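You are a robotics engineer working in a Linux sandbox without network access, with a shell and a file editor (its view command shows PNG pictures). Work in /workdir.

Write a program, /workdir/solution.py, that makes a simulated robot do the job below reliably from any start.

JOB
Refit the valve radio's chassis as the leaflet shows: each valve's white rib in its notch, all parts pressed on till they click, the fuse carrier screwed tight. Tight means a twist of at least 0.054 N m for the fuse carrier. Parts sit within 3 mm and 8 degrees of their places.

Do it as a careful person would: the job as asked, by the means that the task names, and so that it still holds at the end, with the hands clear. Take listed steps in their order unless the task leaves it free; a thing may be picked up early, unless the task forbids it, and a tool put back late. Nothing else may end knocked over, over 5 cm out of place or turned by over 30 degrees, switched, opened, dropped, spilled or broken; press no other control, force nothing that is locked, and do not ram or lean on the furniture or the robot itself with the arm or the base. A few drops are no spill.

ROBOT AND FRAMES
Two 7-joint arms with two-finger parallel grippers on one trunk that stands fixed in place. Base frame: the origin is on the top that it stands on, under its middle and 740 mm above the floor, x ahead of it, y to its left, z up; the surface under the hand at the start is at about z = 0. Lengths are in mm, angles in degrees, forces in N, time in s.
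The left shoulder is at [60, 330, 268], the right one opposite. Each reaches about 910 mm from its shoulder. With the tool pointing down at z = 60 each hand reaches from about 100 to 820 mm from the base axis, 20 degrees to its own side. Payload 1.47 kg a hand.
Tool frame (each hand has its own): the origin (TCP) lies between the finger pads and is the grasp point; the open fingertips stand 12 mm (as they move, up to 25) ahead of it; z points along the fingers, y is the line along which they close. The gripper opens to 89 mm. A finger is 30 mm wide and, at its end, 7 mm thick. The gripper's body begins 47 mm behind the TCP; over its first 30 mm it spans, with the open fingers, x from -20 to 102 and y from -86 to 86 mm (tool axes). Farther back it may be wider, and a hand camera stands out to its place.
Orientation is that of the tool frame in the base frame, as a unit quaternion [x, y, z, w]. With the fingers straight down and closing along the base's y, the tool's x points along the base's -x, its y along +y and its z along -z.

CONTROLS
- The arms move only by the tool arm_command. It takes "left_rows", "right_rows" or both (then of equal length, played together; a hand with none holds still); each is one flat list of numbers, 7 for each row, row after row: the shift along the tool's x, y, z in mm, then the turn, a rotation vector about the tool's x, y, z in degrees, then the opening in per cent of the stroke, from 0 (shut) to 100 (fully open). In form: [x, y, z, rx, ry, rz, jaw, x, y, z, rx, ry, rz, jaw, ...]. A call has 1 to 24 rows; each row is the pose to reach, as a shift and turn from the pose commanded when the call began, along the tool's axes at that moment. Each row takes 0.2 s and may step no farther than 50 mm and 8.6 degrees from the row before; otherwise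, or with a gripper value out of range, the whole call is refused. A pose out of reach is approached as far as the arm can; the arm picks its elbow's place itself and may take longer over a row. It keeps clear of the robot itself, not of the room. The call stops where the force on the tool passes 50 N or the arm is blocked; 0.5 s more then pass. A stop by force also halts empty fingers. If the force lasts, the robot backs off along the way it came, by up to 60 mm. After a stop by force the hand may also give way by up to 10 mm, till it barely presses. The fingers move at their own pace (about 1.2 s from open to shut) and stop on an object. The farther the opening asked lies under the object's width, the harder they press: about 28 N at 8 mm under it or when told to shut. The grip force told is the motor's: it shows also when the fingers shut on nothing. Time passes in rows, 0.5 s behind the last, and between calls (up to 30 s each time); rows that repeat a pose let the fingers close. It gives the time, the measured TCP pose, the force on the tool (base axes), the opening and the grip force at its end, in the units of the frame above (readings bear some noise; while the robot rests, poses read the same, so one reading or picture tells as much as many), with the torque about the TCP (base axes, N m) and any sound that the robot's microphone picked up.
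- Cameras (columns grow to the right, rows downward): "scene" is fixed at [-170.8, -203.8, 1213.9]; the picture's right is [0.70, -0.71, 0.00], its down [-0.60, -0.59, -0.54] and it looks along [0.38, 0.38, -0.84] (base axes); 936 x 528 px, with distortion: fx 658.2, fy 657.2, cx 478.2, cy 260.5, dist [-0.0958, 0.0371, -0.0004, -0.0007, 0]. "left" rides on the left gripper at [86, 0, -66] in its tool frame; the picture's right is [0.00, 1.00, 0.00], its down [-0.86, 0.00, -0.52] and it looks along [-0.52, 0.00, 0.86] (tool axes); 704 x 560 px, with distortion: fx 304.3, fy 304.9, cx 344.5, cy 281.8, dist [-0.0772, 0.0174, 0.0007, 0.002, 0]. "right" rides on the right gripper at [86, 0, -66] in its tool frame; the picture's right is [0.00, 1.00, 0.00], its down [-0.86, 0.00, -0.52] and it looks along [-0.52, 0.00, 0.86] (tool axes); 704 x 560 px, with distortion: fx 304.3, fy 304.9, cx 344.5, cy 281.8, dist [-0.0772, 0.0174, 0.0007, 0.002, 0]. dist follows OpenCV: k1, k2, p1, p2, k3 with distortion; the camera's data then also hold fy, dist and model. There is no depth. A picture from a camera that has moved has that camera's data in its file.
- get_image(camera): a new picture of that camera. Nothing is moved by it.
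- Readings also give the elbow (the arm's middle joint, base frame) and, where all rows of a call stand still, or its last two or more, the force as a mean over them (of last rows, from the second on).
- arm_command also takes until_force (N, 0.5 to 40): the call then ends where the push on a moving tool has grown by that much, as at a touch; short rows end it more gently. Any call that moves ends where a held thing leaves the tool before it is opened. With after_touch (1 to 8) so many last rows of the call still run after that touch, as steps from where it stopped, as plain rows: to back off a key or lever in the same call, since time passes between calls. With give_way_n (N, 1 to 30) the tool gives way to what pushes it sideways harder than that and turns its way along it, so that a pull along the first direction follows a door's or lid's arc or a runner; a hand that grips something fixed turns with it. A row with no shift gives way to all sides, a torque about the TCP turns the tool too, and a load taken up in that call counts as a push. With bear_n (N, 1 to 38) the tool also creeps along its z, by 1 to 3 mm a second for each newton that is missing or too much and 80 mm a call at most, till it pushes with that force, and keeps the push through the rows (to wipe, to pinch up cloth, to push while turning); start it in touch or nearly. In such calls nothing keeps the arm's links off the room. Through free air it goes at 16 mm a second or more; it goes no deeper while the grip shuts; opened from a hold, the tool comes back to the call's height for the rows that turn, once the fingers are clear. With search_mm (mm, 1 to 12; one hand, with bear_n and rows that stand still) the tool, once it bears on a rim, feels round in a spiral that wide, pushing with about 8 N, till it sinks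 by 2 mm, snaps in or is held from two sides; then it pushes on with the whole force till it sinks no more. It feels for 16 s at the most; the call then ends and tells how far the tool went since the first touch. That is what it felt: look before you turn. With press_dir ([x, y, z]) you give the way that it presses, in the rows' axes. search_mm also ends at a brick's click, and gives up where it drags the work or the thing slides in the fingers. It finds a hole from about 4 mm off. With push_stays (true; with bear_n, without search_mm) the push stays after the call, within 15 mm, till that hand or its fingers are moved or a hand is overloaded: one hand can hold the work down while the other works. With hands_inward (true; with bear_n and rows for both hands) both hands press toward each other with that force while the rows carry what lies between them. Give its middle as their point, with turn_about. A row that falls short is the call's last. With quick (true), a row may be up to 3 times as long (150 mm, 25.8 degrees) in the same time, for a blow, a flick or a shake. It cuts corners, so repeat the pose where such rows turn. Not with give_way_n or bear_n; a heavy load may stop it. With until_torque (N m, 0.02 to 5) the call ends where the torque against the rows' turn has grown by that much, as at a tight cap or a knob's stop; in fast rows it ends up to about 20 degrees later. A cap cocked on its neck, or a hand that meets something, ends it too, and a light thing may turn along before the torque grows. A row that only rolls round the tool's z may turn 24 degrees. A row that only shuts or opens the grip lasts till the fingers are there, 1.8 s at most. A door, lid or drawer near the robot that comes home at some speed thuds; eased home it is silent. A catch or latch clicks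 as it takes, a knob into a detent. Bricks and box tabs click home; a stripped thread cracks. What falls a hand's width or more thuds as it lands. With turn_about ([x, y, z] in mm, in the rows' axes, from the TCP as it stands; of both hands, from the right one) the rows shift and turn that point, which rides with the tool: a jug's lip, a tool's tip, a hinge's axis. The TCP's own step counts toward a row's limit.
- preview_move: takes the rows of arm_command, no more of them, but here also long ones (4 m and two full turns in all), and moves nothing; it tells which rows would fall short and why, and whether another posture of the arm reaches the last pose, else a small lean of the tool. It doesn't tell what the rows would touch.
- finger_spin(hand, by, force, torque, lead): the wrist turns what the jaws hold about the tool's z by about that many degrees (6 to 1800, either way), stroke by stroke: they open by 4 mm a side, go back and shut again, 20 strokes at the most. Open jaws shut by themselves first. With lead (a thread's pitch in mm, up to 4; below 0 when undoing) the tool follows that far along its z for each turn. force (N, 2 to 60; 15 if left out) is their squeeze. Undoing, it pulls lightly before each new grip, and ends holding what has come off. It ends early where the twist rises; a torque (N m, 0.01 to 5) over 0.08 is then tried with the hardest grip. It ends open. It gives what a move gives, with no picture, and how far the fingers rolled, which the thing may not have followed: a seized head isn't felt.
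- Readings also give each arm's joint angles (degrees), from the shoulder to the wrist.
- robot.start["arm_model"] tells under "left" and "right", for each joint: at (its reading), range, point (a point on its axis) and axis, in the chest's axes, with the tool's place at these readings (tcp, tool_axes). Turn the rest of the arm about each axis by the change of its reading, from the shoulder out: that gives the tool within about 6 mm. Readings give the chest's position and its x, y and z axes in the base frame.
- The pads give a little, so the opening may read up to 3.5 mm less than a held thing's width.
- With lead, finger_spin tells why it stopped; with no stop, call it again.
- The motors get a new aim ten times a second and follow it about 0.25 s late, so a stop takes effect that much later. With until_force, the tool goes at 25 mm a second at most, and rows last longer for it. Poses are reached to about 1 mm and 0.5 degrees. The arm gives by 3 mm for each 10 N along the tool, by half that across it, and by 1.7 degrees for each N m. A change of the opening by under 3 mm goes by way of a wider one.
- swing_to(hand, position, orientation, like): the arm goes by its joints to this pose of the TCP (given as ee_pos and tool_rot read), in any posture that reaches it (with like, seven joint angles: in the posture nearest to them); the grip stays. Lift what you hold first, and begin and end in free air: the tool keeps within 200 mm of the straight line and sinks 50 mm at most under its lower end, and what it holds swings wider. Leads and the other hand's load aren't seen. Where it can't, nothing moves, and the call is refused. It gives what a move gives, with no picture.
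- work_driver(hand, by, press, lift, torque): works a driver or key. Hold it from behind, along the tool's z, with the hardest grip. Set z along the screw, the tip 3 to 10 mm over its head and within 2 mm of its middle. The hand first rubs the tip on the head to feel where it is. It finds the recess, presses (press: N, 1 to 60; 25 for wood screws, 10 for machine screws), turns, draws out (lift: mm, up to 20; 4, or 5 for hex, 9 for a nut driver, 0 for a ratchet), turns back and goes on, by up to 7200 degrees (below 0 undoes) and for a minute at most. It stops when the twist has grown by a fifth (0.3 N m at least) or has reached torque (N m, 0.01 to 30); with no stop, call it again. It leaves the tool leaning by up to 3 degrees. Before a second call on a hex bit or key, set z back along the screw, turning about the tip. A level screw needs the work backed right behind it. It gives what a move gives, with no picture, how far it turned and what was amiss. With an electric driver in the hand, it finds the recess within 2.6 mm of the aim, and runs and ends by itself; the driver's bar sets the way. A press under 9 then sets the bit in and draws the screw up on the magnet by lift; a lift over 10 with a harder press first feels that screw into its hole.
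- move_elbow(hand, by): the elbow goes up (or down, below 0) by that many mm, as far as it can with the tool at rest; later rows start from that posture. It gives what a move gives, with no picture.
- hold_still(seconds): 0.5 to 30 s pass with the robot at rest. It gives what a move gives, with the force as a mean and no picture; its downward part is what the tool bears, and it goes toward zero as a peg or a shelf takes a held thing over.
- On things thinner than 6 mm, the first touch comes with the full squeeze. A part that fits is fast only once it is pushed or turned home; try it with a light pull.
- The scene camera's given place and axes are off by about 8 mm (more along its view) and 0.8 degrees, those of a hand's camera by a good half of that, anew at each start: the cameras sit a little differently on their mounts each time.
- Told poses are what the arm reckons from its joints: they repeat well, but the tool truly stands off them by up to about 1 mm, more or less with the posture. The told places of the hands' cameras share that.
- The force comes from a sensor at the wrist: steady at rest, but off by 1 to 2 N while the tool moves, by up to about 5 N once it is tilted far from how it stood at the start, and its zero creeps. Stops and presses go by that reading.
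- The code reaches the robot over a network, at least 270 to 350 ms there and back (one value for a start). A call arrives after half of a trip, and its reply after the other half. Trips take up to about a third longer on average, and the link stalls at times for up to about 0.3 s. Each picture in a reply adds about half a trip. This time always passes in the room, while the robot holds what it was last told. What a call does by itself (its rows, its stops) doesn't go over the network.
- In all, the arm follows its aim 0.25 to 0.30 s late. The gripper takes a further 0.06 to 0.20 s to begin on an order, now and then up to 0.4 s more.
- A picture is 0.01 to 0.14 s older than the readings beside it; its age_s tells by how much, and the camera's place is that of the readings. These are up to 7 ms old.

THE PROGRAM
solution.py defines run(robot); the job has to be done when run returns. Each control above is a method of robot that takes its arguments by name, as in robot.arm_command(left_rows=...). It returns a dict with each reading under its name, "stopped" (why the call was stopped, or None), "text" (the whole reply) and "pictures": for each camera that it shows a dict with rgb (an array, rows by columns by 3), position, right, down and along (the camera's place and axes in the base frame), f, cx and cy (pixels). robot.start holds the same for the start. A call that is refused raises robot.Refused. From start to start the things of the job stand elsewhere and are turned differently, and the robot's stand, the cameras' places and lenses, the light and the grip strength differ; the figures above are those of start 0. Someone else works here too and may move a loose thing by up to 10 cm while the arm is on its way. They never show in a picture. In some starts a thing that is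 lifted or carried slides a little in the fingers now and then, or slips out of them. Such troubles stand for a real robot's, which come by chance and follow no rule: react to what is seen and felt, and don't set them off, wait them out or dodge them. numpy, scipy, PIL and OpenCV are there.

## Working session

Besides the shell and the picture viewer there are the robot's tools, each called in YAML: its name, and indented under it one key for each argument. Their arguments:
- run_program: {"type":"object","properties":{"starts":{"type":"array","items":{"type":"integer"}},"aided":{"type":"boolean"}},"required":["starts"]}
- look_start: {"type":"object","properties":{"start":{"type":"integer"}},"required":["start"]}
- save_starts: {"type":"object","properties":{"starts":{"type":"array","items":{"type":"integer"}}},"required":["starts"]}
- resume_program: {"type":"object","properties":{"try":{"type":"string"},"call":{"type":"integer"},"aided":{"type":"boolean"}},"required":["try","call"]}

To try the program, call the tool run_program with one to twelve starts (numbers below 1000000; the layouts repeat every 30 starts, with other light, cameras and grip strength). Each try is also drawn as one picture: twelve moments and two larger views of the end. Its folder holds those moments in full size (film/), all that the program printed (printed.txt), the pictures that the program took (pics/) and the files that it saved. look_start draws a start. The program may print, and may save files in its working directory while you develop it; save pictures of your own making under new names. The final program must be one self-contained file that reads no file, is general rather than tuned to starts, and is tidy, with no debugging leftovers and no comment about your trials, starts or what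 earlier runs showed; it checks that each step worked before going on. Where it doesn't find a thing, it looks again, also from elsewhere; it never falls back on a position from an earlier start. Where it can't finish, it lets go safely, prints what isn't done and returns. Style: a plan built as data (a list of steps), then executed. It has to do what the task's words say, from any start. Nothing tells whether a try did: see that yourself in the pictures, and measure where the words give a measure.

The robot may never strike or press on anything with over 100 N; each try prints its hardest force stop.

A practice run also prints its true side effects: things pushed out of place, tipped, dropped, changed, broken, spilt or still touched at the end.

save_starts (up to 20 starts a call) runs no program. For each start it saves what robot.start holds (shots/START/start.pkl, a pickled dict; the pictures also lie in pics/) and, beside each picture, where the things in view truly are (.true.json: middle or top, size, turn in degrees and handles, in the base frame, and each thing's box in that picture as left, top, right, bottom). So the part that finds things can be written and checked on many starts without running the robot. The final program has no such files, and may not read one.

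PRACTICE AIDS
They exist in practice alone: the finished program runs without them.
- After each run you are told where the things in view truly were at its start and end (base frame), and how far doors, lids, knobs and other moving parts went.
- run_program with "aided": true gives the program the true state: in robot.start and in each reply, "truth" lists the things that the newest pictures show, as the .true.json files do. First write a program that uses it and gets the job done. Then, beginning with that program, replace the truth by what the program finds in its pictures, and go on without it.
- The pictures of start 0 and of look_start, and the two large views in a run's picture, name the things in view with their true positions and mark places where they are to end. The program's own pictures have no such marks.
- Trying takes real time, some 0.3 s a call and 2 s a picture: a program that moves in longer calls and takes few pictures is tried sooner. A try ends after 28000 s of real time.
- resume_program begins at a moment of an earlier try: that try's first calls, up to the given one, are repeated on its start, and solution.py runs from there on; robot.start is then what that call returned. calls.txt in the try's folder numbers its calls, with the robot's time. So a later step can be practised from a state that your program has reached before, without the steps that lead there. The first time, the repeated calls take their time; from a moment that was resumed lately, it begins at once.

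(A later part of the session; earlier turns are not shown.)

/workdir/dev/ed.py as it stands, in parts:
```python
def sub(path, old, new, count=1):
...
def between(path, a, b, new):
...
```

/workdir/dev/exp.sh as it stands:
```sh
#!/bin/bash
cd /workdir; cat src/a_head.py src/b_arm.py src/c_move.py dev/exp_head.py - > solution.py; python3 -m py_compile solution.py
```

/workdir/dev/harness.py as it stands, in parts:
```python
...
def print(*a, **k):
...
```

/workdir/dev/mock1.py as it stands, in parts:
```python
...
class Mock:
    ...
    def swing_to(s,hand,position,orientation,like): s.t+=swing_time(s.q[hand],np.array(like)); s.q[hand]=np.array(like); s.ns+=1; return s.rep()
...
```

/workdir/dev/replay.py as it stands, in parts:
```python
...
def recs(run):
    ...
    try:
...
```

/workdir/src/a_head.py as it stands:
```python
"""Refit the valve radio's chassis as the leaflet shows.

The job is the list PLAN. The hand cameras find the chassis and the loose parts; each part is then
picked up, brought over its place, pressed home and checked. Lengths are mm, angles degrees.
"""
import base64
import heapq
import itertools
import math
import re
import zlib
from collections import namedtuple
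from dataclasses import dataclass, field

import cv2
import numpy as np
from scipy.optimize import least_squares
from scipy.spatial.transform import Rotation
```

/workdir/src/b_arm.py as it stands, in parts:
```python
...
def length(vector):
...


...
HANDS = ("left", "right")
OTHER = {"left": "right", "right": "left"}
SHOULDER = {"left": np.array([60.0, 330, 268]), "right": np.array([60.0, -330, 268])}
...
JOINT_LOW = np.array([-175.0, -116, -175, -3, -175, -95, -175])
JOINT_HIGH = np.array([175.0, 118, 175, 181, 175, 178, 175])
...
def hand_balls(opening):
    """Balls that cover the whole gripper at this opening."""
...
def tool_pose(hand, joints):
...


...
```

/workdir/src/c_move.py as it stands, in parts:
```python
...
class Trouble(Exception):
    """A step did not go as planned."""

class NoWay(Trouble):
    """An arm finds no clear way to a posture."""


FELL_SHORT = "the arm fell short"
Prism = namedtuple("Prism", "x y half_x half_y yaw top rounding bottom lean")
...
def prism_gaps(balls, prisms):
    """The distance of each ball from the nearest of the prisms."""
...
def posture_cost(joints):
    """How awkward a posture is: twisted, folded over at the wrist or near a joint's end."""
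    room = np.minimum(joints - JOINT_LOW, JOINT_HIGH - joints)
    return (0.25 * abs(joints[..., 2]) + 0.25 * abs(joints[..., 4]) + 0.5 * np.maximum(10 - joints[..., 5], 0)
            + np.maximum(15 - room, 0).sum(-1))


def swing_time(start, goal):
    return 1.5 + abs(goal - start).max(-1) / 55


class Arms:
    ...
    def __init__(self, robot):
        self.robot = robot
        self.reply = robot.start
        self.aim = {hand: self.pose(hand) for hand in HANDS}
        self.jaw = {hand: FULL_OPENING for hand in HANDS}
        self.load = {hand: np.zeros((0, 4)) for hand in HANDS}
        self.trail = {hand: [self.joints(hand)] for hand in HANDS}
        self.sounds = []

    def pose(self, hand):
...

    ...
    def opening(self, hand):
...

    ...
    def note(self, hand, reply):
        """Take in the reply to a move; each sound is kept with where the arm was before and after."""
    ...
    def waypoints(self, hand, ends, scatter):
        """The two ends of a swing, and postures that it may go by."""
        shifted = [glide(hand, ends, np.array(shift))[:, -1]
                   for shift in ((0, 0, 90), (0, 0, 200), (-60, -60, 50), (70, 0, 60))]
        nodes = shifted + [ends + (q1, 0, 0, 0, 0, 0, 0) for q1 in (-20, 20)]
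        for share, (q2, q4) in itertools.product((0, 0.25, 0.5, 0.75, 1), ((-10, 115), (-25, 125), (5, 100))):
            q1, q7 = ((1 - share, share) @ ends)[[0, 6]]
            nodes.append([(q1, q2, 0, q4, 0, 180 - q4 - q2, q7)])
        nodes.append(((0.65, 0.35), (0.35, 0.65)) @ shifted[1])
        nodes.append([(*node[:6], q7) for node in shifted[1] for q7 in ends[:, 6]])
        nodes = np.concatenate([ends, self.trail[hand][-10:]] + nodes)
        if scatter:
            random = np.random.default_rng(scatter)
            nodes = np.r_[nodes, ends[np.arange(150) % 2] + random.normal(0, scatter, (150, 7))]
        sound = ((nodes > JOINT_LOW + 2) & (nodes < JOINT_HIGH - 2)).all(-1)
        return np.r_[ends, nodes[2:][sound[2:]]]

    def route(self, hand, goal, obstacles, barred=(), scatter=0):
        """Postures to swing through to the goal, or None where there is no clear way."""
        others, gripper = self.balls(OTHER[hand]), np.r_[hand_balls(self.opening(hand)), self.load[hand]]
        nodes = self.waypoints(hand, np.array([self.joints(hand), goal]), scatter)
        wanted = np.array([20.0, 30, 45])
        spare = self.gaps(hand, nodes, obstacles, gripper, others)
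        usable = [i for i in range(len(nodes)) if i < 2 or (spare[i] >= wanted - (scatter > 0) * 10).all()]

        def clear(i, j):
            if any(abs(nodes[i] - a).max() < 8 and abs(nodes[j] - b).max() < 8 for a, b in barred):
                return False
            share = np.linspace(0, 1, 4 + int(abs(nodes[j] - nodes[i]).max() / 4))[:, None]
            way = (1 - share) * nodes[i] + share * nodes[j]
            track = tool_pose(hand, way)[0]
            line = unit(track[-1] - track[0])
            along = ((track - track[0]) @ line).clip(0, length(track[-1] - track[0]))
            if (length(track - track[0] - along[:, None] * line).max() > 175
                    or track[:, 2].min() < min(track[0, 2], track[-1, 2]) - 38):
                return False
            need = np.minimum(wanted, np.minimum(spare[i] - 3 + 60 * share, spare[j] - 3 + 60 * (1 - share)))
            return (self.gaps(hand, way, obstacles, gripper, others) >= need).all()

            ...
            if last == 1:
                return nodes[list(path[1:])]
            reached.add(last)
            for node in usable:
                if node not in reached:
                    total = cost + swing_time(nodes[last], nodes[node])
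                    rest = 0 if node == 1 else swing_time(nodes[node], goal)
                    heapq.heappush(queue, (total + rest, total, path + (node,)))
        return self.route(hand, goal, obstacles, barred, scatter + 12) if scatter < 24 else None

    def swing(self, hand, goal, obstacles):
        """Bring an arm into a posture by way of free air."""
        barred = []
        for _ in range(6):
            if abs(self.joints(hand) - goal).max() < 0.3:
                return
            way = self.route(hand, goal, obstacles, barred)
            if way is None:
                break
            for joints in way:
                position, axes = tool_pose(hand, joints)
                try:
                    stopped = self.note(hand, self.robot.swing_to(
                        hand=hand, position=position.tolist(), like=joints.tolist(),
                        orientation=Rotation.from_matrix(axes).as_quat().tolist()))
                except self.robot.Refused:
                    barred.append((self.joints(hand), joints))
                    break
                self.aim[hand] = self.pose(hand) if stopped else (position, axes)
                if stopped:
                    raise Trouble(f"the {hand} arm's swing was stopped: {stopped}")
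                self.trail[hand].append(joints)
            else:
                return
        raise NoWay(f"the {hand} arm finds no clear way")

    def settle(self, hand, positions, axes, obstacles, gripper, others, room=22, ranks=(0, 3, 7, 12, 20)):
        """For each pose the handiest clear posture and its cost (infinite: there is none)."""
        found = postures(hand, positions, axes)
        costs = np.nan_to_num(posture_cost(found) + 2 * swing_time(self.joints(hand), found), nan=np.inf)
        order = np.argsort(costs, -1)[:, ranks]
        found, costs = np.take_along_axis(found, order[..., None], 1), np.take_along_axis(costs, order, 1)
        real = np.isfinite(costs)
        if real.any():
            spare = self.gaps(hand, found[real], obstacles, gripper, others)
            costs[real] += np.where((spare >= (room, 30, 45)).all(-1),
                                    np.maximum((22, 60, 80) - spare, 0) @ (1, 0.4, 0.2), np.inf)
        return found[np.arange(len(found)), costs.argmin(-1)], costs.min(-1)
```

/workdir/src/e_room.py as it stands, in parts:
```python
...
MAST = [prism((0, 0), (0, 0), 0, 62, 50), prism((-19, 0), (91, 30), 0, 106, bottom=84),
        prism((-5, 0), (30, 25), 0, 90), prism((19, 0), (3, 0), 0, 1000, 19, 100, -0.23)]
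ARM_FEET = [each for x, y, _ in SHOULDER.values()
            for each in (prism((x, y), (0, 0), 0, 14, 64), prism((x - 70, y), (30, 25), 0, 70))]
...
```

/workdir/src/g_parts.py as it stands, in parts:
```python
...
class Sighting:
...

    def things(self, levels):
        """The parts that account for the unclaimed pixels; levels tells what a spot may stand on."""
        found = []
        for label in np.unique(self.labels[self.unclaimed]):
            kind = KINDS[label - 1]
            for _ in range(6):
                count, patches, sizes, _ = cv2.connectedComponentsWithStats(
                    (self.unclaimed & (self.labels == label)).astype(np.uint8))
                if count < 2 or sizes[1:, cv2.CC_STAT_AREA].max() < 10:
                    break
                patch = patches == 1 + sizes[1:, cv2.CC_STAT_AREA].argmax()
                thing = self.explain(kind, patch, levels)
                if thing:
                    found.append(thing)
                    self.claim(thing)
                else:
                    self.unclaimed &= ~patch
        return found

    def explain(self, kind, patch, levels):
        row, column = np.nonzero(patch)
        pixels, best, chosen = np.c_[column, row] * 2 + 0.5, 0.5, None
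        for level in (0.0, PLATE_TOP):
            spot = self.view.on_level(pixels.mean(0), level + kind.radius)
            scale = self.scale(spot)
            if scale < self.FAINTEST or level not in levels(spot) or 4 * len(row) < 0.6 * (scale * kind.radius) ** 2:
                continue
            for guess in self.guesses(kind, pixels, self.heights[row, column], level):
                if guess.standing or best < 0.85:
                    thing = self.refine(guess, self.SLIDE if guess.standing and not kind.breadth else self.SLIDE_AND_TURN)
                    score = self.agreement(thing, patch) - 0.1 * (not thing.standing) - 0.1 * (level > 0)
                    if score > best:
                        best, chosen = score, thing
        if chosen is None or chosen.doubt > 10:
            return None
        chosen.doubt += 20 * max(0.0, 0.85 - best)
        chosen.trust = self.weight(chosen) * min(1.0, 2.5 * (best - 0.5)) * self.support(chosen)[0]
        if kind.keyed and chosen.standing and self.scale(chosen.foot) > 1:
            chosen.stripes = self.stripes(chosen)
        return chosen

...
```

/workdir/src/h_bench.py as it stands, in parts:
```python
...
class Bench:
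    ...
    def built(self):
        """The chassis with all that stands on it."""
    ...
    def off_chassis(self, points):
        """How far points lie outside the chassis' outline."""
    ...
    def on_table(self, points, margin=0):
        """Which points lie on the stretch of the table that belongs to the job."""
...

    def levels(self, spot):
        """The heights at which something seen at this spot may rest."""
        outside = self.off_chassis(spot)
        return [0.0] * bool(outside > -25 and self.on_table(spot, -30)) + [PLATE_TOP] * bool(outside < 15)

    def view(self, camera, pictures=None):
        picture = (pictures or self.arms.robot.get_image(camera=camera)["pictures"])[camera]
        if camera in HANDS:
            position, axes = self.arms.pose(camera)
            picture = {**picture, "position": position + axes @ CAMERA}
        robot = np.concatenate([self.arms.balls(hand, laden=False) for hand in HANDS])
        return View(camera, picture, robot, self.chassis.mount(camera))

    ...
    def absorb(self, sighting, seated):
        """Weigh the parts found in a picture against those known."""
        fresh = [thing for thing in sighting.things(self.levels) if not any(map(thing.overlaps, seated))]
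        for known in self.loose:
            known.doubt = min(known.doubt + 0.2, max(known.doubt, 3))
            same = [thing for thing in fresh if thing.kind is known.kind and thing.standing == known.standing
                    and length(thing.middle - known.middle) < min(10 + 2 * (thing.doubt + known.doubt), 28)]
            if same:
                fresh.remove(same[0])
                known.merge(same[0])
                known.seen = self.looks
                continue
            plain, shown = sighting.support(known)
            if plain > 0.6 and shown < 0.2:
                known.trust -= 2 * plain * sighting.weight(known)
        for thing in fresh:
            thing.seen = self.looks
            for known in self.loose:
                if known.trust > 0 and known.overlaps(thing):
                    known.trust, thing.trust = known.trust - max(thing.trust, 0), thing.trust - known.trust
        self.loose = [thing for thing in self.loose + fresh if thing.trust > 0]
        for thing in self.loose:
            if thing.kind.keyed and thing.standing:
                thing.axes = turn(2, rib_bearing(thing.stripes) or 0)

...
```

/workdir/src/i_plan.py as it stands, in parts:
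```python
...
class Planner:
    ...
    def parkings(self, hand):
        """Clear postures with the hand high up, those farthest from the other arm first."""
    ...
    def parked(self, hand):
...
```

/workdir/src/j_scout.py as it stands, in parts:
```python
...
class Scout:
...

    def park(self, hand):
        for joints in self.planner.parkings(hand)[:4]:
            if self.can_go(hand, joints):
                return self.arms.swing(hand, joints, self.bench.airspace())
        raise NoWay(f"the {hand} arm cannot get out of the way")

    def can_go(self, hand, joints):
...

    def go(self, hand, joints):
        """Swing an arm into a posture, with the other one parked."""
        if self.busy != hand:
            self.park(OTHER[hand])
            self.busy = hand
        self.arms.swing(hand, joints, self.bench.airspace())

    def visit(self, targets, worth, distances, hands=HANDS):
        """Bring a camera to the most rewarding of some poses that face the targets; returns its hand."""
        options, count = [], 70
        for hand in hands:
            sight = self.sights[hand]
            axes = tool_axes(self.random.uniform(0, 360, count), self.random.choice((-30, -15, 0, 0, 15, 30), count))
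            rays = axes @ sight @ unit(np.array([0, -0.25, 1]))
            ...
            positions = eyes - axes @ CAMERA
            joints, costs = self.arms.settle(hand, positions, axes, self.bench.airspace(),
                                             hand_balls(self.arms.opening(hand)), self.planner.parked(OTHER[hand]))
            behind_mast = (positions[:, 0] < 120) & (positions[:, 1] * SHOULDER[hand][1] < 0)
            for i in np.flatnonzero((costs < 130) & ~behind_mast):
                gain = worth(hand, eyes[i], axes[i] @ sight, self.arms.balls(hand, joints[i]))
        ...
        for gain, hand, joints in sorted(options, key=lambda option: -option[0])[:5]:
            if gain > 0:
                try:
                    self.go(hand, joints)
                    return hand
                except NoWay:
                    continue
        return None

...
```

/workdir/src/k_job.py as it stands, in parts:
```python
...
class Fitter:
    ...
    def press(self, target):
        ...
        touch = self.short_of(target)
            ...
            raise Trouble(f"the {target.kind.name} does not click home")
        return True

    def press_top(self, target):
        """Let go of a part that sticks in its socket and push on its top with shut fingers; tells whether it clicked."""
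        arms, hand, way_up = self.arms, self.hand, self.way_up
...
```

```bash
cd /workdir/dev; cat net.py core.py held.py restore.py replay.py vw.py
```

```text
import numpy as np, cv2, pickle, glob, sys, time, os
from scipy.linalg.blas import sgemm
cv2.setNumThreads(1)
NOUT=18
# name: (taps, cin, cout)
SPEC={'stem':(1,48,16),'e1':(9,16,16),'d2':(1,64,24),'e2':(9,24,24),'d3':(1,96,32),'e3':(9,32,32),'d4':(1,128,44),'e4':(9,44,44),'f4':(9,44,44),
      'u3':(1,44,32),'g3':(9,32,32),'u2':(1,32,24),'g2':(9,24,24),'u1':(1,24,16),'g1':(9,16,16),'out':(1,16,NOUT)}
def init(rng):
    P={}
    for k,(t,a,b) in SPEC.items():
        P[k]=(rng.normal(size=(t,a,b))*np.sqrt((2 if t==1 and k[0]!='u' else .5)/(t*a))).astype('f4'); P[k+'b']=np.zeros(b,'f4')
    P['out']*=.2; P['outb'][0]=4; return P
def acc(c,a,b): sgemm(1.,b.T,a.T,1.,c.T,overwrite_c=1)
class Net:
    def __init__(s,P): s.P=P; s.G={k:np.zeros_like(v) for k,v in P.items()}
    def lin(s,k,x):
        W=s.P[k][0]; X=x.reshape(-1,x.shape[-1]); y=X@W; y+=s.P[k+'b']
        def back(g,need=True):
            g=g.reshape(-1,g.shape[-1]); s.G[k][0]+=X.T@g; s.G[k+'b']+=np.ones(len(g),'f4')@g
            return (g@W.T).reshape(x.shape) if need else None
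        return y.reshape(x.shape[:-1]+(-1,)),back
    def res(s,k,x,d=1):
        """x + conv(relu(x))"""
        H,Wd,c=x.shape; Wp=Wd+2*d; xp=np.zeros((H+2*d+1,Wp,c),'f4'); np.maximum(x,0,out=xp[d:d+H,d:d+Wd]); X=xp.reshape(-1,c); M=H*Wp; W=s.P[k]
        offs=[i*d*Wp+j*d for i in range(3) for j in range(3)]; y=np.empty((M,c),'f4'); y[:]=s.P[k+'b']
        for t,o in enumerate(offs): acc(y,X[o:o+M],W[t])
        def back(g):
            gp=np.zeros((H,Wp,c),'f4'); gp[:,:Wd]=g; gp=gp.reshape(-1,c); dX=np.zeros_like(X); s.G[k+'b']+=np.ones(M,'f4')@gp; Wt=np.ascontiguousarray(W.transpose(0,2,1))
            for t,o in enumerate(offs): s.G[k][t]+=X[o:o+M].T@gp; acc(dX[o:o+M],gp,Wt[t])
            r=dX.reshape(xp.shape)[d:d+H,d:d+Wd]*(x>0); r+=g; return r
        return x+y.reshape(H,Wp,c)[:,:Wd],back
    def run(s,x):
        H,W,_=x.shape; xp=np.pad(x,((1,1),(1,1),(0,0)),'edge'); col=np.lib.stride_tricks.sliding_window_view(xp,(4,4,3))[::2,::2,0].reshape(H//2,W//2,48)
        a,b0=s.lin('stem',col); a1,b1=s.res('e1',a); T=[]; skips=[a1]; a=a1
        for l in '234':
            h,w,c=a.shape; m=a>0; z=(a*m).reshape(h//2,2,w//2,2,c).transpose(0,2,1,3,4).reshape(h//2,w//2,4*c)
            z,bd=s.lin('d'+l,z); a,be=s.res('e'+l,z); T.append((m,bd,be)); skips.append(a)
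        a,bf=s.res('f4',a,2); U=[]
        for l in '321':
            m=a>0; z,bu=s.lin('u'+l,a*m); sk=skips[int(l)-1]; h,w,c=z.shape
            z=(sk.reshape(h,2,w,2,c)+z[:,None,:,None]).reshape(sk.shape); a,bg=s.res('g'+l,z); U.append((m,bu,bg))
        mo=a>0; y,bo=s.lin('out',a*mo)
        def back(g):
            g=bo(g)*mo; gs=[]
            for m,bu,bg in U[::-1]:
                g=bg(g); gs.append(g); g=bu(g[::2,::2]+g[1::2,::2]+g[::2,1::2]+g[1::2,1::2])*m
            g=bf(g)
            for (m,bd,be),gk in zip(T[::-1],gs[::-1]):
                g=bd(be(g)); h,w,c=g.shape; g=g.reshape(h,w,2,2,c//4).transpose(0,2,1,3,4).reshape(m.shape)*m; g+=gk
            b0(b1(g),False)
        return y,back
MIX=np.array([[.6,1.8,1.5],[.6,0,-3.],[.6,-1.8,1.5]],'f4')
def prep(rgb): return (np.log(rgb.astype('f4')+12)-np.array([4.7,4.5,4.2],'f4'))@MIX
def crops(d,rng,n,S=160):
    im=cv2.imdecode(d['jpg'],1)[...,::-1].astype('f4'); lab=cv2.imdecode(d['lab'],1); H,W=im.shape[:2]
    half=None
    for _ in range(n):
        if d['cen'] and rng.random()<.72:
            cen=np.array(d['cen']); w=np.array([1,1,1,1,1.5,1.7,.8,1,1.2,1.5,1.2,1.7,1.2,.8,.7])[cen[:,2].astype(int)]*cen[:,3]*np.where((cen[:,4]<4)&(cen[:,4]>.5),1,.05); u=cen[rng.choice(len(cen),p=w/w.sum())]; z=1+(u[4]>rng.uniform(1.5,2.1)); c=u[:2]+rng.uniform(-45,45,2)*z
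        else: c=rng.uniform((50,50),(W-50,H-50)); z=1+(d['plane'][int(c[1]//32),int(c[0]//32)]>rng.uniform(1.5,2.1))
        c=c.clip(55*z,(W-55*z,H-55*z)); sc=np.exp(rng.uniform(-.2,.25)); an=rng.uniform(0,6.284) if rng.random()<.5 else rng.normal(0,.2); A=sc*np.array([[np.cos(an),-np.sin(an)],[np.sin(an),np.cos(an)]])@np.diag([rng.choice((-1,1)),np.exp(rng.normal(0,.04))])
        if z==2 and half is None: half=cv2.resize(im,None,fx=.5,fy=.5,interpolation=cv2.INTER_AREA)
        x=cv2.warpAffine(im if z==1 else half,np.c_[A,(c+.5)/z-.5-A@np.full(2,(S-1)/2)],(S,S),flags=cv2.INTER_LINEAR|cv2.WARP_INVERSE_MAP,borderMode=cv2.BORDER_REPLICATE)
        y=cv2.warpAffine(lab,np.c_[2*z*A,c-z*A@np.full(2,(S-2)/2)],(S//2,S//2),flags=cv2.INTER_NEAREST|cv2.WARP_INVERSE_MAP)
        v=y[...,2]; q=(v.astype('i2')-1)//2/(10*z*sc); y[...,2]=np.where((v==0)|(q>2.5)|(y[...,0]>0)&(q<.42),0,2-v%2)
        r=rng.random()
        if r<.25: x=cv2.GaussianBlur(x,(0,0),rng.uniform(.4,1.1))
        elif r<.55: x=(x+rng.uniform(.3,1.2)*(x-cv2.GaussianBlur(x,(0,0),1))).clip(0,255)
        g=x@np.full((3,1),1/3,'f4'); x=(g+(x-g)*np.float32(np.exp(rng.normal(0,.1)))).clip(0,255)
        x=100*(x/100)**np.float32(np.exp(rng.normal(0,.08)))*np.exp(rng.normal(0,.2)+rng.normal(0,.05,3)).astype('f4')
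        x+=rng.standard_normal((S,S,1),dtype='f4')*np.float32(rng.uniform(0,4)/z*(rng.random()<.6))
        yield prep(x.clip(0,255)),y
def loss(y,t):
    z=y[...,:16]; z=np.exp(z-z.max(-1,keepdims=True)); p=z/(z@np.ones((16,1),'f4')); c=t[...,0].astype(int); ok=(t[...,2]>0).astype('f4'); fg=c>0
    w=ok*(1+2*cv2.dilate(fg.astype('u1'),np.ones((7,7)))).astype('f4'); pt=np.take_along_axis(p,c[...,None],-1); np.put_along_axis(p,c[...,None],pt-1,-1)
    g=np.empty_like(y); g[...,:16]=p*w[...,None]; e=y[...,16]-(t[...,1]/np.float32(127.5)-1); m=ok*fg; g[...,16]=(e*4).clip(-1,1)*m*1.5
    rb=(t[...,2]==2); pr=1/(1+np.exp(-y[...,17].clip(-30,30))); wr=ok*(1+3*((c>=9)&(c<=13)|rb)).astype('f4')*(1+.5*rb); g[...,17]=(pr-rb)*wr
    return g/np.float32(c.size),np.array([(-np.log(pt[...,0]+1e-9)*w).mean(),(abs(e)*m).sum(),m.sum(),((pt[...,0]<.5)*m).sum(),((pt[...,0]<.5)*ok*~fg).sum(),rb.sum(),(rb&(pr<.5)).sum(),(~rb&(pr>.5)&(ok>0)).sum()])
def ortho(G):
    X=G/(np.linalg.norm(G)+1e-12); tr=X.shape[0]>X.shape[1]; X=X.T if tr else X
    for _ in range(5): A=X@X.T; X=3.4445*X+(-4.775*A+2.0315*A@A)@X
    return X.T if tr else X
if __name__=='__main__':
    out,steps,lr0=sys.argv[1],int(sys.argv[2]),float(sys.argv[3]); rng=np.random.default_rng(int(time.time()))
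    P=init(rng); old=pickle.load(open(sys.argv[4],'rb')); P['outb'][17]=-5
    for k,v in old.items():
        if P[k].shape!=v.shape and k in SPEC: P[k]*=.3; P[k][:,v.shape[1]:,:v.shape[2]]=0
        P[k][tuple(slice(0,n) for n in v.shape)]=v
    N=Net(P)
    hold=set(eval(os.environ.get('HOLD','[]'))); D=[]; blob=open('/tmp/blob.bin','wb')
    for f in glob.glob('/workdir/data/*.pkl'):
        for d in pickle.load(open(f,'rb')):
            if d['n']%30 in hold: continue
            for key in('jpg','lab'): at=blob.tell(); blob.write(d[key].tobytes()); d[key]=(at,blob.tell())
            D.append(d)
    blob.close(); blob=np.memmap('/tmp/blob.bin','u1','r')
    for d in D:
        for key in('jpg','lab'): d[key]=blob[slice(*d[key])]
    pw=np.array([d.get('w',1.) for d in D]); pw/=pw.sum(); print(len(D),sum(v.size for v in P.values()),flush=True)
    M={k:np.zeros_like(v) for k,v in P.items()}; V={k:np.zeros_like(v) for k,v in P.items()}; pool=[]; st=0; t0=time.time()
    for it in range(1,steps+1):
        lr=lr0*min(1,it/100,(steps-it+1)/(.6*steps)+.01)
        while len(pool)<150: pool+=list(crops(D[rng.choice(len(D),p=pw)],rng,4))
        for _ in range(8):
            x,t=pool.pop(rng.integers(len(pool))); y,back=N.run(x); g,l=loss(y,t); back(g); st=st+l
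        for k in P:
            g=N.G[k]; M[k]=.93*M[k]+.07*g
            if k in SPEC and k!='out':
                u=(.93*M[k]+.07*g).reshape(-1,g.shape[-1]); P[k]*=np.float32(1-lr*.02); P[k]-=np.float32(lr)*ortho(u).reshape(g.shape)
            else: V[k]=.99*V[k]+.01*g*g; P[k]-=np.float32(lr*.3)*M[k]/(np.sqrt(V[k]/(1-.99**it))+1e-7)
            g[:]=0
        if it%250==0 or it==30:
            print(it,round(time.time()-t0),'loss %.4f h %.3f miss %.3f fp %.3f rib miss %.3f fp %.3f'%(st[0]/2000,st[1]/st[2]/2,st[3]/st[2],st[4]/st[2],st[6]/st[5],st[7]/st[5]),flush=True); st=0; pickle.dump(P,open(out,'wb'))
    pickle.dump(P,open(out,'wb'))
import sys,glob,json,time; sys.path.insert(0,'/workdir/dev')
from vw import *
for f in sorted(glob.glob('/workdir/src/[a-y]_*.py')): exec(compile(open(f).read(),f,'exec'))
np.set_printoptions(precision=2,suppress=True,linewidth=170)
LAY={int(k):v for k,v in json.load(open('/workdir/dev/layouts.json')).items()}
def screens(p): return np.concatenate([np.r_[arm_balls(h,p['joints'][h]),carry_balls(hand_balls(p['opening'][h]),*tool_pose(h,p['joints'][h]))] for h in HANDS])
def mkview(p): return View(p['hand'],p,screens(p))
from replay import *
def sighting_of(run,r):
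    rgb=picture(run,r)
    if rgb is None: return None
    pic={**r['pic'],'rgb':rgb,'position':r['tcp'][0]+r['tcp'][1]@CAMERA}
    C=Chassis(); C.state=r['state'].copy(); B=Bench.__new__(Bench); B.chassis=C; B.leaflet=r['leaflet']; B.edges=np.array([900,1200]); B.fitted=[Step(KINDS[k],s,None) for k,s in r['fitted']]
    v=View(r['hand'],pic,screens(r),C.mount(r['hand']))
    loose=[Thing(KINDS[k],f,A) for k,f,A,*_ in r['loose']]; held=Thing(KINDS[r['held'][0]],*r['held'][1:]) if r['held'] else None
    return B,Sighting(v,LAYERS,B.screens(),loose+[B.seated(s) for s in B.fitted]+[held]*bool(held)),loose,held
def small(S,kind):
    i=KINDS.index(kind)+1; return dict(view=S.view,own=S.chances[...,i].astype('f2'),bg=S.chances[...,0].astype('f2'),heights=S.heights.astype('f2'),ribs=S.ribs.astype('f2'),labels=S.labels.astype('u1'),fixed=S.fixed,i=i)
def big(d):
    S=Sighting.__new__(Sighting); S.view=d['view']; S.fixed=d['fixed']; S.chances=np.zeros(d['own'].shape+(len(KINDS)+1,),'f4'); S.chances[...,0]=d['bg']; S.chances[...,d['i']]=d['own']
    S.heights=d['heights'].astype('f4'); S.ribs=d['ribs'].astype('f4'); S.labels=d['labels'].astype(int); S.unclaimed=S.labels>0; return S
def load():
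    for f in sorted(glob.glob('/workdir/data/held/*.pkl')):
        d=pickle.load(open(f,'rb')); d['kind']=KINDS[d['k']]; d['held']=Thing(d['kind'],*d['pose']); yield d
if __name__=='__main__':
  os.makedirs('/workdir/data/held',exist_ok=True)
  for run in sys.argv[1:]:
    for r in recs(run):
        if r.get('held'):
            o=sighting_of(run,r)
            if o is None: continue
            B,S,loose,held=o; t=tnear(r,held.kind,held.middle,40)
            if t: pickle.dump(dict(run=run,call=r['call'],phase=r['phase'],k=KINDS.index(held.kind),pose=(held.foot,held.axes),truth=t,tcp=r['tcp'],opening=r['opening'][r['hand']],**small(S,held.kind)),open(f'/workdir/data/held/{run}_{r["call"]:04d}.pkl','wb'))
from replay import *
import mock1
def restore(run,call):
    """a Fitter on a mock robot in the state of the last look at or before this call"""
    r=[r for r in recs(run) if r['call']<=call][-1]; n=int(run.split('start')[1])%30
    m=mock1.Mock(n); job=m.job=Fitter(m); b=job.bench; m.floor=None
    m.q={h:r['joints'][h].copy() for h in HANDS}; m.op=dict(r['opening']); job.arms.reply=m.rep(); job.arms.aim={h:job.arms.pose(h) for h in HANDS}
    job.arms.trail={h:[m.q[h]] for h in HANDS}
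    b.chassis.state=r['state'].copy(); b.leaflet=r['leaflet']; room=mock1.ROOM[str(n)]; b.edges=np.array([room['back'],room['edge']]); b.edge_found=True; b.covered[:]=1
    b.fitted=[[s for s in PLAN if s.kind is KINDS[k] and s.seat==seat][0] for k,seat in r['fitted']]
    b.loose=[Thing(KINDS[k],f,A,d,t) for k,f,A,t,d,_ in r['loose']]; job.scout.busy=job.hand=r['hand']
    return job,r
import sys; sys.path.insert(0,'/workdir/dev')
from core import *
import pickle
def recs(run):
    f=open(f'/workdir/runs/{run}/rec.pkl','rb'); R=[]
    try:
        while 1: R.append(pickle.load(f))
    except (EOFError,pickle.UnpicklingError): return R
_IDX={}
def picture(run,r):
    if run not in _IDX: _IDX[run]=[(f,np.array(json.load(open(f))['position'])) for f in sorted(glob.glob(f'/workdir/runs/{run}/pics/*_*t.json'))]
    c=[f for f,p in _IDX[run] if f.endswith(r['hand']+'.json') and length(p-r['pic']['position'])<.09]
    if c: return cv2.imread(min(c,key=lambda f:abs(int(os.path.basename(f).split('_')[0])-r['call']))[:-5]+'.png')[...,::-1].copy()
import os
LAYERS=unpack_network()
def tnear(r,k,p,lim=15):
    c=[t for t in r['truth'] if k.name.endswith(t['name'].replace(' wave','')) and length(np.array(t['centre'])-p)<lim]
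    return c[0] if c else None
def replay(run,want):
    R=recs(run); C=Chassis(); C.guess(*R[0]['state'][[12,13,15]]); B=Bench.__new__(Bench); B.chassis=C; B.leaflet=R[0]['leaflet']; B.edges=np.array([900,1200])
    for r in R:
        rgb=picture(run,r)
        if rgb is None: continue
        B.fitted=[Step(KINDS[k],s,None) for k,s in r['fitted']]; pic={**r['pic'],'rgb':rgb,'position':r['tcp'][0]+r['tcp'][1]@(86.4,0,-66.3)}
        v=View(r['hand'],pic,screens(r),C.mount(r['hand'])); C.fit(v,B.built()); v.correct(C.mount(r['hand']))
        if want(r):
            loose=[Thing(KINDS[k],f,A) for k,f,A,*_ in r['loose']]; held=Thing(KINDS[r['held'][0]],*r['held'][1:]) if r['held'] else None
            yield r,B,Sighting(v,LAYERS,B.screens(),loose+[B.seated(s) for s in B.fitted]+[held]*bool(held)),loose,held
import pickle,glob,cv2,numpy as np
def folder(n): return (glob.glob(f'/workdir/runs/008_start{n}')+glob.glob(f'/workdir/runs/009_start{n}')+glob.glob(f'/workdir/runs/010_start{n}'))[0]
def views(n):
    V=pickle.load(open(folder(n)+'/views.pkl','rb'))
    for p in V: p['rgb']=cv2.imdecode(p['rgb'],1)
    return V
def sheet(ims,cols,scale=1.0):
    ims=[cv2.resize(i,None,fx=scale,fy=scale,interpolation=cv2.INTER_AREA) if scale!=1 else i for i in ims]
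    h=max(i.shape[0] for i in ims); w=max(i.shape[1] for i in ims)
    S=np.zeros((h*((len(ims)+cols-1)//cols),w*cols,3),'u1')
    for k,i in enumerate(ims): S[k//cols*h:k//cols*h+i.shape[0],k%cols*w:k%cols*w+i.shape[1]]=i
    return S
def save(S,name='t'): cv2.imwrite(f'/workdir/pics/{name}.png',np.ascontiguousarray(S[...,::-1]))
```

```bash
cd /workdir; cat dev/ed.py dev/mock1.py dev/lg.sh; grep -h "REFUSED" runs/021_*/log.txt | sort | uniq -c | sort -rn | head; grep -c "swing" runs/021_*/log.txt; python3 - <<'E'
import sys; sys.path.insert(0,'dev')
from replay import *
R=recs('021_start121')
for t in R[5]['truth'][:20]: print(t)
E
```

```text
def sub(path, old, new, count=1):
    path='/workdir/'+path; s=open(path).read()
    assert s.count(old)>=1, (path, old[:60])
    open(path,'w').write(s.replace(old,new,count))
def between(path, a, b, new):
    path='/workdir/'+path; s=open(path).read(); i=s.index(a); j=s.index(b,i) if b else len(s)
    open(path,'w').write(s[:i]+new+s[j:])
"""kinematic mock with true things: feasibility of the plan on all layouts"""
from labels import *
class Mock:
    class Refused(Exception): pass
    def __init__(s,n):
        s.start=pickle.load(open(f'/workdir/shots/{n}/start.pkl','rb')); s.q={h:np.array(s.start[h+'_joint angles']) for h in HANDS}; s.t=0; s.ns=0; s.op={h:88.8 for h in HANDS}; s.job=None
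    def rep(s,text=''):
        r={'text':text,'stopped':None,'time':s.t}
        for h in HANDS:
            p,R=tool_pose(h,s.q[h]); r.update({h+'_ee_pos':p,h+'_tool_rot':Rotation.from_matrix(R).as_quat(),h+'_joint angles':s.q[h],h+'_opening':s.op[h],h+'_wrist_force':[0,0,0],h+'_moment':[0,0,0]})
        return r
    def swing_to(s,hand,position,orientation,like): s.t+=swing_time(s.q[hand],np.array(like)); s.q[hand]=np.array(like); s.ns+=1; return s.rep()
    def finger_spin(s,**k): s.t+=8; return s.rep('rose to the torque')
    def arm_command(s,**k):
        h='left' if 'left_rows' in k else 'right'; rows=np.reshape(k[h+'_rows'],(-1,7)); s.t+=.85+.2*len(rows); p,R=tool_pose(h,s.q[h])
        stop=None; text=''; d=R@rows[-1,:3]
        if k.get('until_force') and s.job.part and s.floor is not None:
            gap=s.job.held().foot[2]-s.floor
            if gap+d[2]<0: d=d*gap/-d[2]; stop='touch'; text='heard: snap'
        if length(d)>1e-6:
            q=glide(h,s.q[h],d)[-1]
            if np.isnan(q).any(): print('   glide fails',p.round(),d.round())
            else: s.q[h]=q
        o=rows[-1,6]*.888
        if abs(s.op[h]-o-12)>.01: s.op[h]=o+12 if abs(s.op[h]-o-22)<.01 and s.job.way_up is not None and length(rows[-1,:3])<1e-6 and len(rows)==1 else o
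        return {**s.rep(text),'stopped':stop}
def fake(job,n):
    b=job.bench; b.chassis.state=CAL[n]['state'].copy(); r=ROOM[str(n)]; b.leaflet=r['leaf']; b.edges=np.array([r['back'],r['edge']]); b.edge_found=True; b.covered[:]=1
    b.loose=[Thing(k,f,A,1,3) for k,f,A in static_things(n)]
    class S:
        chassis_found=chassis_due=100
        support=staticmethod(lambda t:(1,1))
        as_told=staticmethod(lambda p:p)
    def look(hand,held=None):
        b.looks+=1; job.robot.t+=.6
        for t in b.loose: t.seen=b.looks
        return S
    b.look=look; job.scout.find_rib=lambda t:True
def trial(n,change=None,plan=None):
    t=time.time(); m=Mock(n); job=m.job=Fitter(m); fake(job,n); log=[]; pick=job.pick; sd=job.set_down; lower=job.lower; m.floor=None
    job.scout.find=lambda kind,count:job.bench.stock(kind)[:count]
    def p2(th,h,g,st): log.append(h[0]+('%d'%round(np.degrees(np.arccos(-g.axes[2,2].clip(-1,1)))) if g.axes[2,2]>-.99 else '')); return pick(th,h,g,st)
    def s2(near): log.append('<'+job.part.kind.name.split()[-2]+'>'); return sd(near)
    def l2(target,entry): m.floor=target.foot[2]; return lower(target,entry)
    job.pick=p2; job.set_down=s2; job.lower=l2
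    if change: change(job)
    execute(job); attempt(job,job.wind_up)
    print(n,len(job.bench.fitted),'cpu %.0f sim %.0f swings %d'%(time.time()-t,m.t,m.ns),' '.join(log),flush=True)
    return job
if __name__=='__main__':
  PATIENCE=5; execute.__globals__['PATIENCE']=5
  for n in map(int,sys.argv[1:]): trial(n)
#!/bin/bash
# lg.sh run pattern before after [maxcount]
grep -m${5:-1} -B$3 -A$4 -- "$2" /workdir/runs/$1/log.txt | sed 's/ M [-0-9. ]* o / o /; s/true-est//; s/; the commanded pose.*th//; s/it sank and bears again, or is held from/SANK/; s/ cpu [0-9.]*//; s/until_force/uf/; s/  */ /g' | cut -c1-${W:-170}
    282    REFUSED swing_to it found no way there; nothing moved
runs/021_start101/log.txt:115
runs/021_start121/log.txt:229
runs/021_start128/log.txt:134
runs/021_start130/log.txt:131
runs/021_start132/log.txt:213
runs/021_start140/log.txt:154
runs/021_start141/log.txt:163
runs/021_start144/log.txt:114
runs/021_start90/log.txt:161
runs/021_start94/log.txt:662
runs/021_start95/log.txt:129
runs/021_start97/log.txt:137
{'name': 'radio chassis', 'centre': [340.0, 100.0, 48.0], 'size': [350.0, 215.0, 95.0], 'yaw': -90.0, 'tilt': 0, 'foot_top_z': [0.0, 95.0]}
{'name': 'red valve', 'centre': [170.0, 408.0, 14.0], 'size': [29.0, 30.0, 76.0], 'yaw': 129.0, 'tilt': 90, 'foot_top_z': [-7.0, 35.0]}
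{'name': 'screening can', 'centre': [513.0, -166.0, 32.0], 'size': [39.0, 39.0, 64.0], 'yaw': -6.0, 'tilt': 0, 'foot_top_z': [0.0, 64.0]}
{'name': 'gold valve', 'centre': [280.0, 411.0, 38.0], 'size': [29.0, 30.0, 76.0], 'yaw': 11.0, 'tilt': 0, 'foot_top_z': [0.0, 76.0]}
{'name': 'screening can', 'centre': [109.0, -210.0, 32.0], 'size': [39.0, 39.0, 64.0], 'yaw': 75.0, 'tilt': 0, 'foot_top_z': [0.0, 64.0]}
{'name': 'screening can', 'centre': [215.0, -183.0, 32.0], 'size': [39.0, 39.0, 64.0], 'yaw': 54.0, 'tilt': 0, 'foot_top_z': [0.0, 64.0]}
{'name': 'square filter can', 'centre': [192.0, 118.0, 26.0], 'size': [31.0, 31.0, 52.0], 'yaw': 143.0, 'tilt': 0, 'foot_top_z': [0.0, 52.0]}
{'name': 'square filter can', 'centre': [315.0, -257.0, 26.0], 'size': [31.0, 31.0, 52.0], 'yaw': -102.0, 'tilt': 0, 'foot_top_z': [0.0, 52.0]}
{'name': 'black valve', 'centre': [503.0, 350.0, 48.0], 'size': [41.0, 41.0, 96.0], 'yaw': -85.0, 'tilt': 0, 'foot_top_z': [0.0, 96.0]}
{'name': 'silver valve', 'centre': [243.0, 311.0, 46.0], 'size': [33.0, 33.0, 92.0], 'yaw': 94.0, 'tilt': 0, 'foot_top_z': [0.0, 92.0]}
{'name': 'orange capacitor', 'centre': [100.0, -9.0, 29.0], 'size': [25.0, 25.0, 58.0], 'yaw': 77.0, 'tilt': 0, 'foot_top_z': [0.0, 58.0]}
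{'name': 'orange capacitor', 'centre': [305.0, -173.0, 29.0], 'size': [25.0, 25.0, 58.0], 'yaw': -139.0, 'tilt': 0, 'foot_top_z': [0.0, 58.0]}
{'name': 'fuse carrier', 'centre': [481.0, 153.0, 14.0], 'size': [19.0, 19.0, 28.0], 'yaw': -62.0, 'tilt': 0, 'foot_top_z': [0.0, 28.0]}
{'name': 'white voltage link', 'centre': [380.0, -303.0, 12.0], 'size': [14.0, 24.0, 24.0], 'yaw': 8.0, 'tilt': 0, 'foot_top_z': [0.0, 24.0]}
{'name': 'green wave coil', 'centre': [328.0, 412.0, 18.0], 'size': [21.0, 21.0, 36.0], 'yaw': -178.0, 'tilt': 0, 'foot_top_z': [0.0, 36.0]}
{'name': 'yellow wave coil', 'centre': [174.0, 235.0, 18.0], 'size': [21.0, 21.0, 36.0], 'yaw': -139.0, 'tilt': 0, 'foot_top_z': [0.0, 36.0]}
```

```bash
cd /workdir; grep -c "REFUSED" runs/021_*/log.txt; cp -r src src_021; python3 - <<'E'
import sys; sys.path.insert(0,'dev')
from ed import *
# 1 phantoms
between('src/h_bench.py','    def levels(self, spot):','    def view(self','''    def bears(self, spot, level, slack=0):
        """Whether a part at this spot can rest at this height: on the chassis, or on the free table."""
        if level:
            return self.off_chassis(spot) < 5 + slack
        taken = MAST + ARM_FEET + self.built()[:1]
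        return self.on_table(spot, -30) and prism_gaps(np.r_[spot[:2], 3, 0], taken) > -slack

''')
sub('src/h_bench.py','sighting.things(self.levels)','sighting.things(self.bears)')
sub('src/g_parts.py','''    def things(self, levels):
        """The parts that account for the unclaimed pixels; levels tells what a spot may stand on."""''','''    def things(self, bears):
        """The parts that account for the unclaimed pixels; bears tells where a part can rest."""''')
sub('src/g_parts.py','self.explain(kind, patch, levels)','self.explain(kind, patch, bears)')
sub('src/g_parts.py','def explain(self, kind, patch, levels)','def explain(self, kind, patch, bears)')
sub('src/g_parts.py','level not in levels(spot) or','not bears(spot, level, 25) or')
sub('src/g_parts.py','if score > best:','if score > best and bears(thing.middle, level):')
# 2 refused swings
sub('src/a_head.py','from collections import namedtuple','from collections import deque, namedtuple')
sub('src/c_move.py','''        self.sounds = []
''','''        self.missed = {hand: deque(maxlen=8) for hand in HANDS}
        self.sounds = []
''')
sub('src/c_move.py','''def swing_time(start, goal):''','''def off_shoulder(hand, position):
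    """How far a point lies from the upright through a shoulder, where the arm's swings are erratic."""
    return length((position - SHOULDER[hand])[..., :2])


def swing_time(start, goal):''')
sub('src/c_move.py','''        sound = ((nodes > JOINT_LOW + 2) & (nodes < JOINT_HIGH - 2)).all(-1)
''','''        tools = tool_pose(hand, nodes)[0]
        sound = (((nodes > JOINT_LOW + 2) & (nodes < JOINT_HIGH - 2)).all(-1)
                 & (tools[:, 2] < 520) & (off_shoulder(hand, tools) > 150))
''')
sub('src/c_move.py','''                    or track[:, 2].min() < min(track[0, 2], track[-1, 2]) - 38):''','''                    or track[:, 2].min() < min(track[0, 2], track[-1, 2]) - 38
                    or off_shoulder(hand, track).min() < min(130, off_shoulder(hand, track[[0, -1]]).min() - 10)):''')
between('src/c_move.py','    def swing(self','    def settle(','''    def swing(self, hand, goal, obstacles, scatter=24):
        """Bring an arm into a posture by way of free air; a goal that is missed is shunned for a while."""
        barred = []
        while len(barred) < 6 and sum(abs(end - goal).max() < 8 for _, end in barred) < 3:
            way = [] if abs(self.joints(hand) - goal).max() < 0.3 else self.route(hand, goal, obstacles, barred, scatter)
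            if way is None:
                break
            for joints in way:
                (position, axes), start = tool_pose(hand, joints), self.joints(hand)
                try:
                    stopped = self.note(hand, self.robot.swing_to(
                        hand=hand, position=position.tolist(), like=joints.tolist(),
                        orientation=Rotation.from_matrix(axes).as_quat().tolist()))
                except self.robot.Refused:
                    barred.append((start, joints))
                    break
                self.aim[hand] = self.pose(hand) if stopped else (position, axes)
                if stopped:
                    raise Trouble(f"the {hand} arm's swing was stopped: {stopped}")
                self.trail[hand].append(joints)
            else:
                return
        self.missed[hand].append(goal)
        raise NoWay(f"the {hand} arm finds no clear way")

''')
sub('src/c_move.py','''    def route(self, hand, goal, obstacles, barred=(), scatter=0):
        """Postures to swing through to the goal, or None where there is no clear way."""''','''    def route(self, hand, goal, obstacles, barred=(), utmost=24, scatter=0):
        """Postures to swing through to the goal, or None; failing the plain ones, ever more scattered are tried."""''')
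sub('src/c_move.py','return self.route(hand, goal, obstacles, barred, scatter + 12) if scatter < 24 else None','return self.route(hand, goal, obstacles, barred, utmost, scatter + 12) if scatter < utmost else None')
sub('src/c_move.py','''        order = np.argsort(costs, -1)[:, ranks]''','''        for missed in self.missed[hand]:
            costs += 150 * (abs(found - missed).max(-1) < 20)
        order = np.argsort(costs, -1)[:, ranks]''')
sub('src/c_move.py','0.5 * np.maximum(10 - joints[..., 5], 0)','np.maximum(10 - joints[..., 5], 0)')
# 3 optional poses
sub('src/j_scout.py','''    def go(self, hand, joints):
        """Swing an arm into a posture, with the other one parked."""
        if self.busy != hand:
            self.park(OTHER[hand])
            self.busy = hand
        self.arms.swing(hand, joints, self.bench.airspace())
''','''    def go(self, hand, joints, scatter=24):
        """Swing an arm into a posture, with the other one parked; tells whether there was a way."""
        if self.busy != hand:
            self.park(OTHER[hand])
            self.busy = hand
        return self.arms.swing(hand, joints, self.bench.airspace(), scatter)
''')
between('src/j_scout.py','    def park(self, hand):','    def go(self','''    def park(self, hand):
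        airspace = self.bench.airspace()
        if not any(self.arms.swing(hand, joints, airspace) for joints in self.planner.parkings(hand)[:4]):
            raise Trouble(f"the {hand} arm cannot get out of the way")

''')
sub('src/c_move.py','''            else:
                return
        self.missed[hand].append(goal)
        raise NoWay(f"the {hand} arm finds no clear way")''','''            else:
                return True
        self.missed[hand].append(goal)
        return False''')
sub('src/c_move.py','"""Bring an arm into a posture by way of free air; a goal that is missed is shunned for a while."""','"""Bring an arm into a posture through free air; tells whether there was a way."""')
sub('src/c_move.py','''class NoWay(Trouble):
    """An arm finds no clear way to a posture."""


''','')
sub('src/j_scout.py','''hand_balls(self.arms.opening(hand)), self.planner.parked(OTHER[hand]))
            behind_mast = (positions[:, 0] < 120) & (positions[:, 1] * SHOULDER[hand][1] < 0)
            for i in np.flatnonzero((costs < 130) & ~behind_mast):''','''hand_balls(self.arms.opening(hand)), self.planner.parked(OTHER[hand]), 35)
            ahead = positions[:, 0] > np.where(positions[:, 1] * SHOULDER[hand][1] < 0, 120, 60)
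            for i in np.flatnonzero((costs < 130) & ahead & (off_shoulder(hand, positions) > 150)):''')
sub('src/j_scout.py','''            if gain > 0:
                try:
                    self.go(hand, joints)
                    return hand
                except NoWay:
                    continue
''','''            if gain > 0 and self.go(hand, joints, scatter=0):
                return hand
''')
E
grep -n "NoWay\|can_go\|\.go(" src/*.py
```

```text
runs/021_start101/log.txt:0
runs/021_start121/log.txt:0
runs/021_start128/log.txt:0
runs/021_start130/log.txt:0
runs/021_start132/log.txt:0
runs/021_start140/log.txt:0
runs/021_start141/log.txt:0
runs/021_start144/log.txt:0
runs/021_start90/log.txt:0
runs/021_start94/log.txt:282
runs/021_start95/log.txt:0
runs/021_start97/log.txt:0
src/j_scout.py:43:            if gain > 0 and self.go(hand, joints, scatter=0):
src/k_job.py:51:        self.scout.go(self.hand, stop.joints)
src/k_job.py:132:            if way is None or not self.scout.can_go(self.hand, way[1].joints):
```

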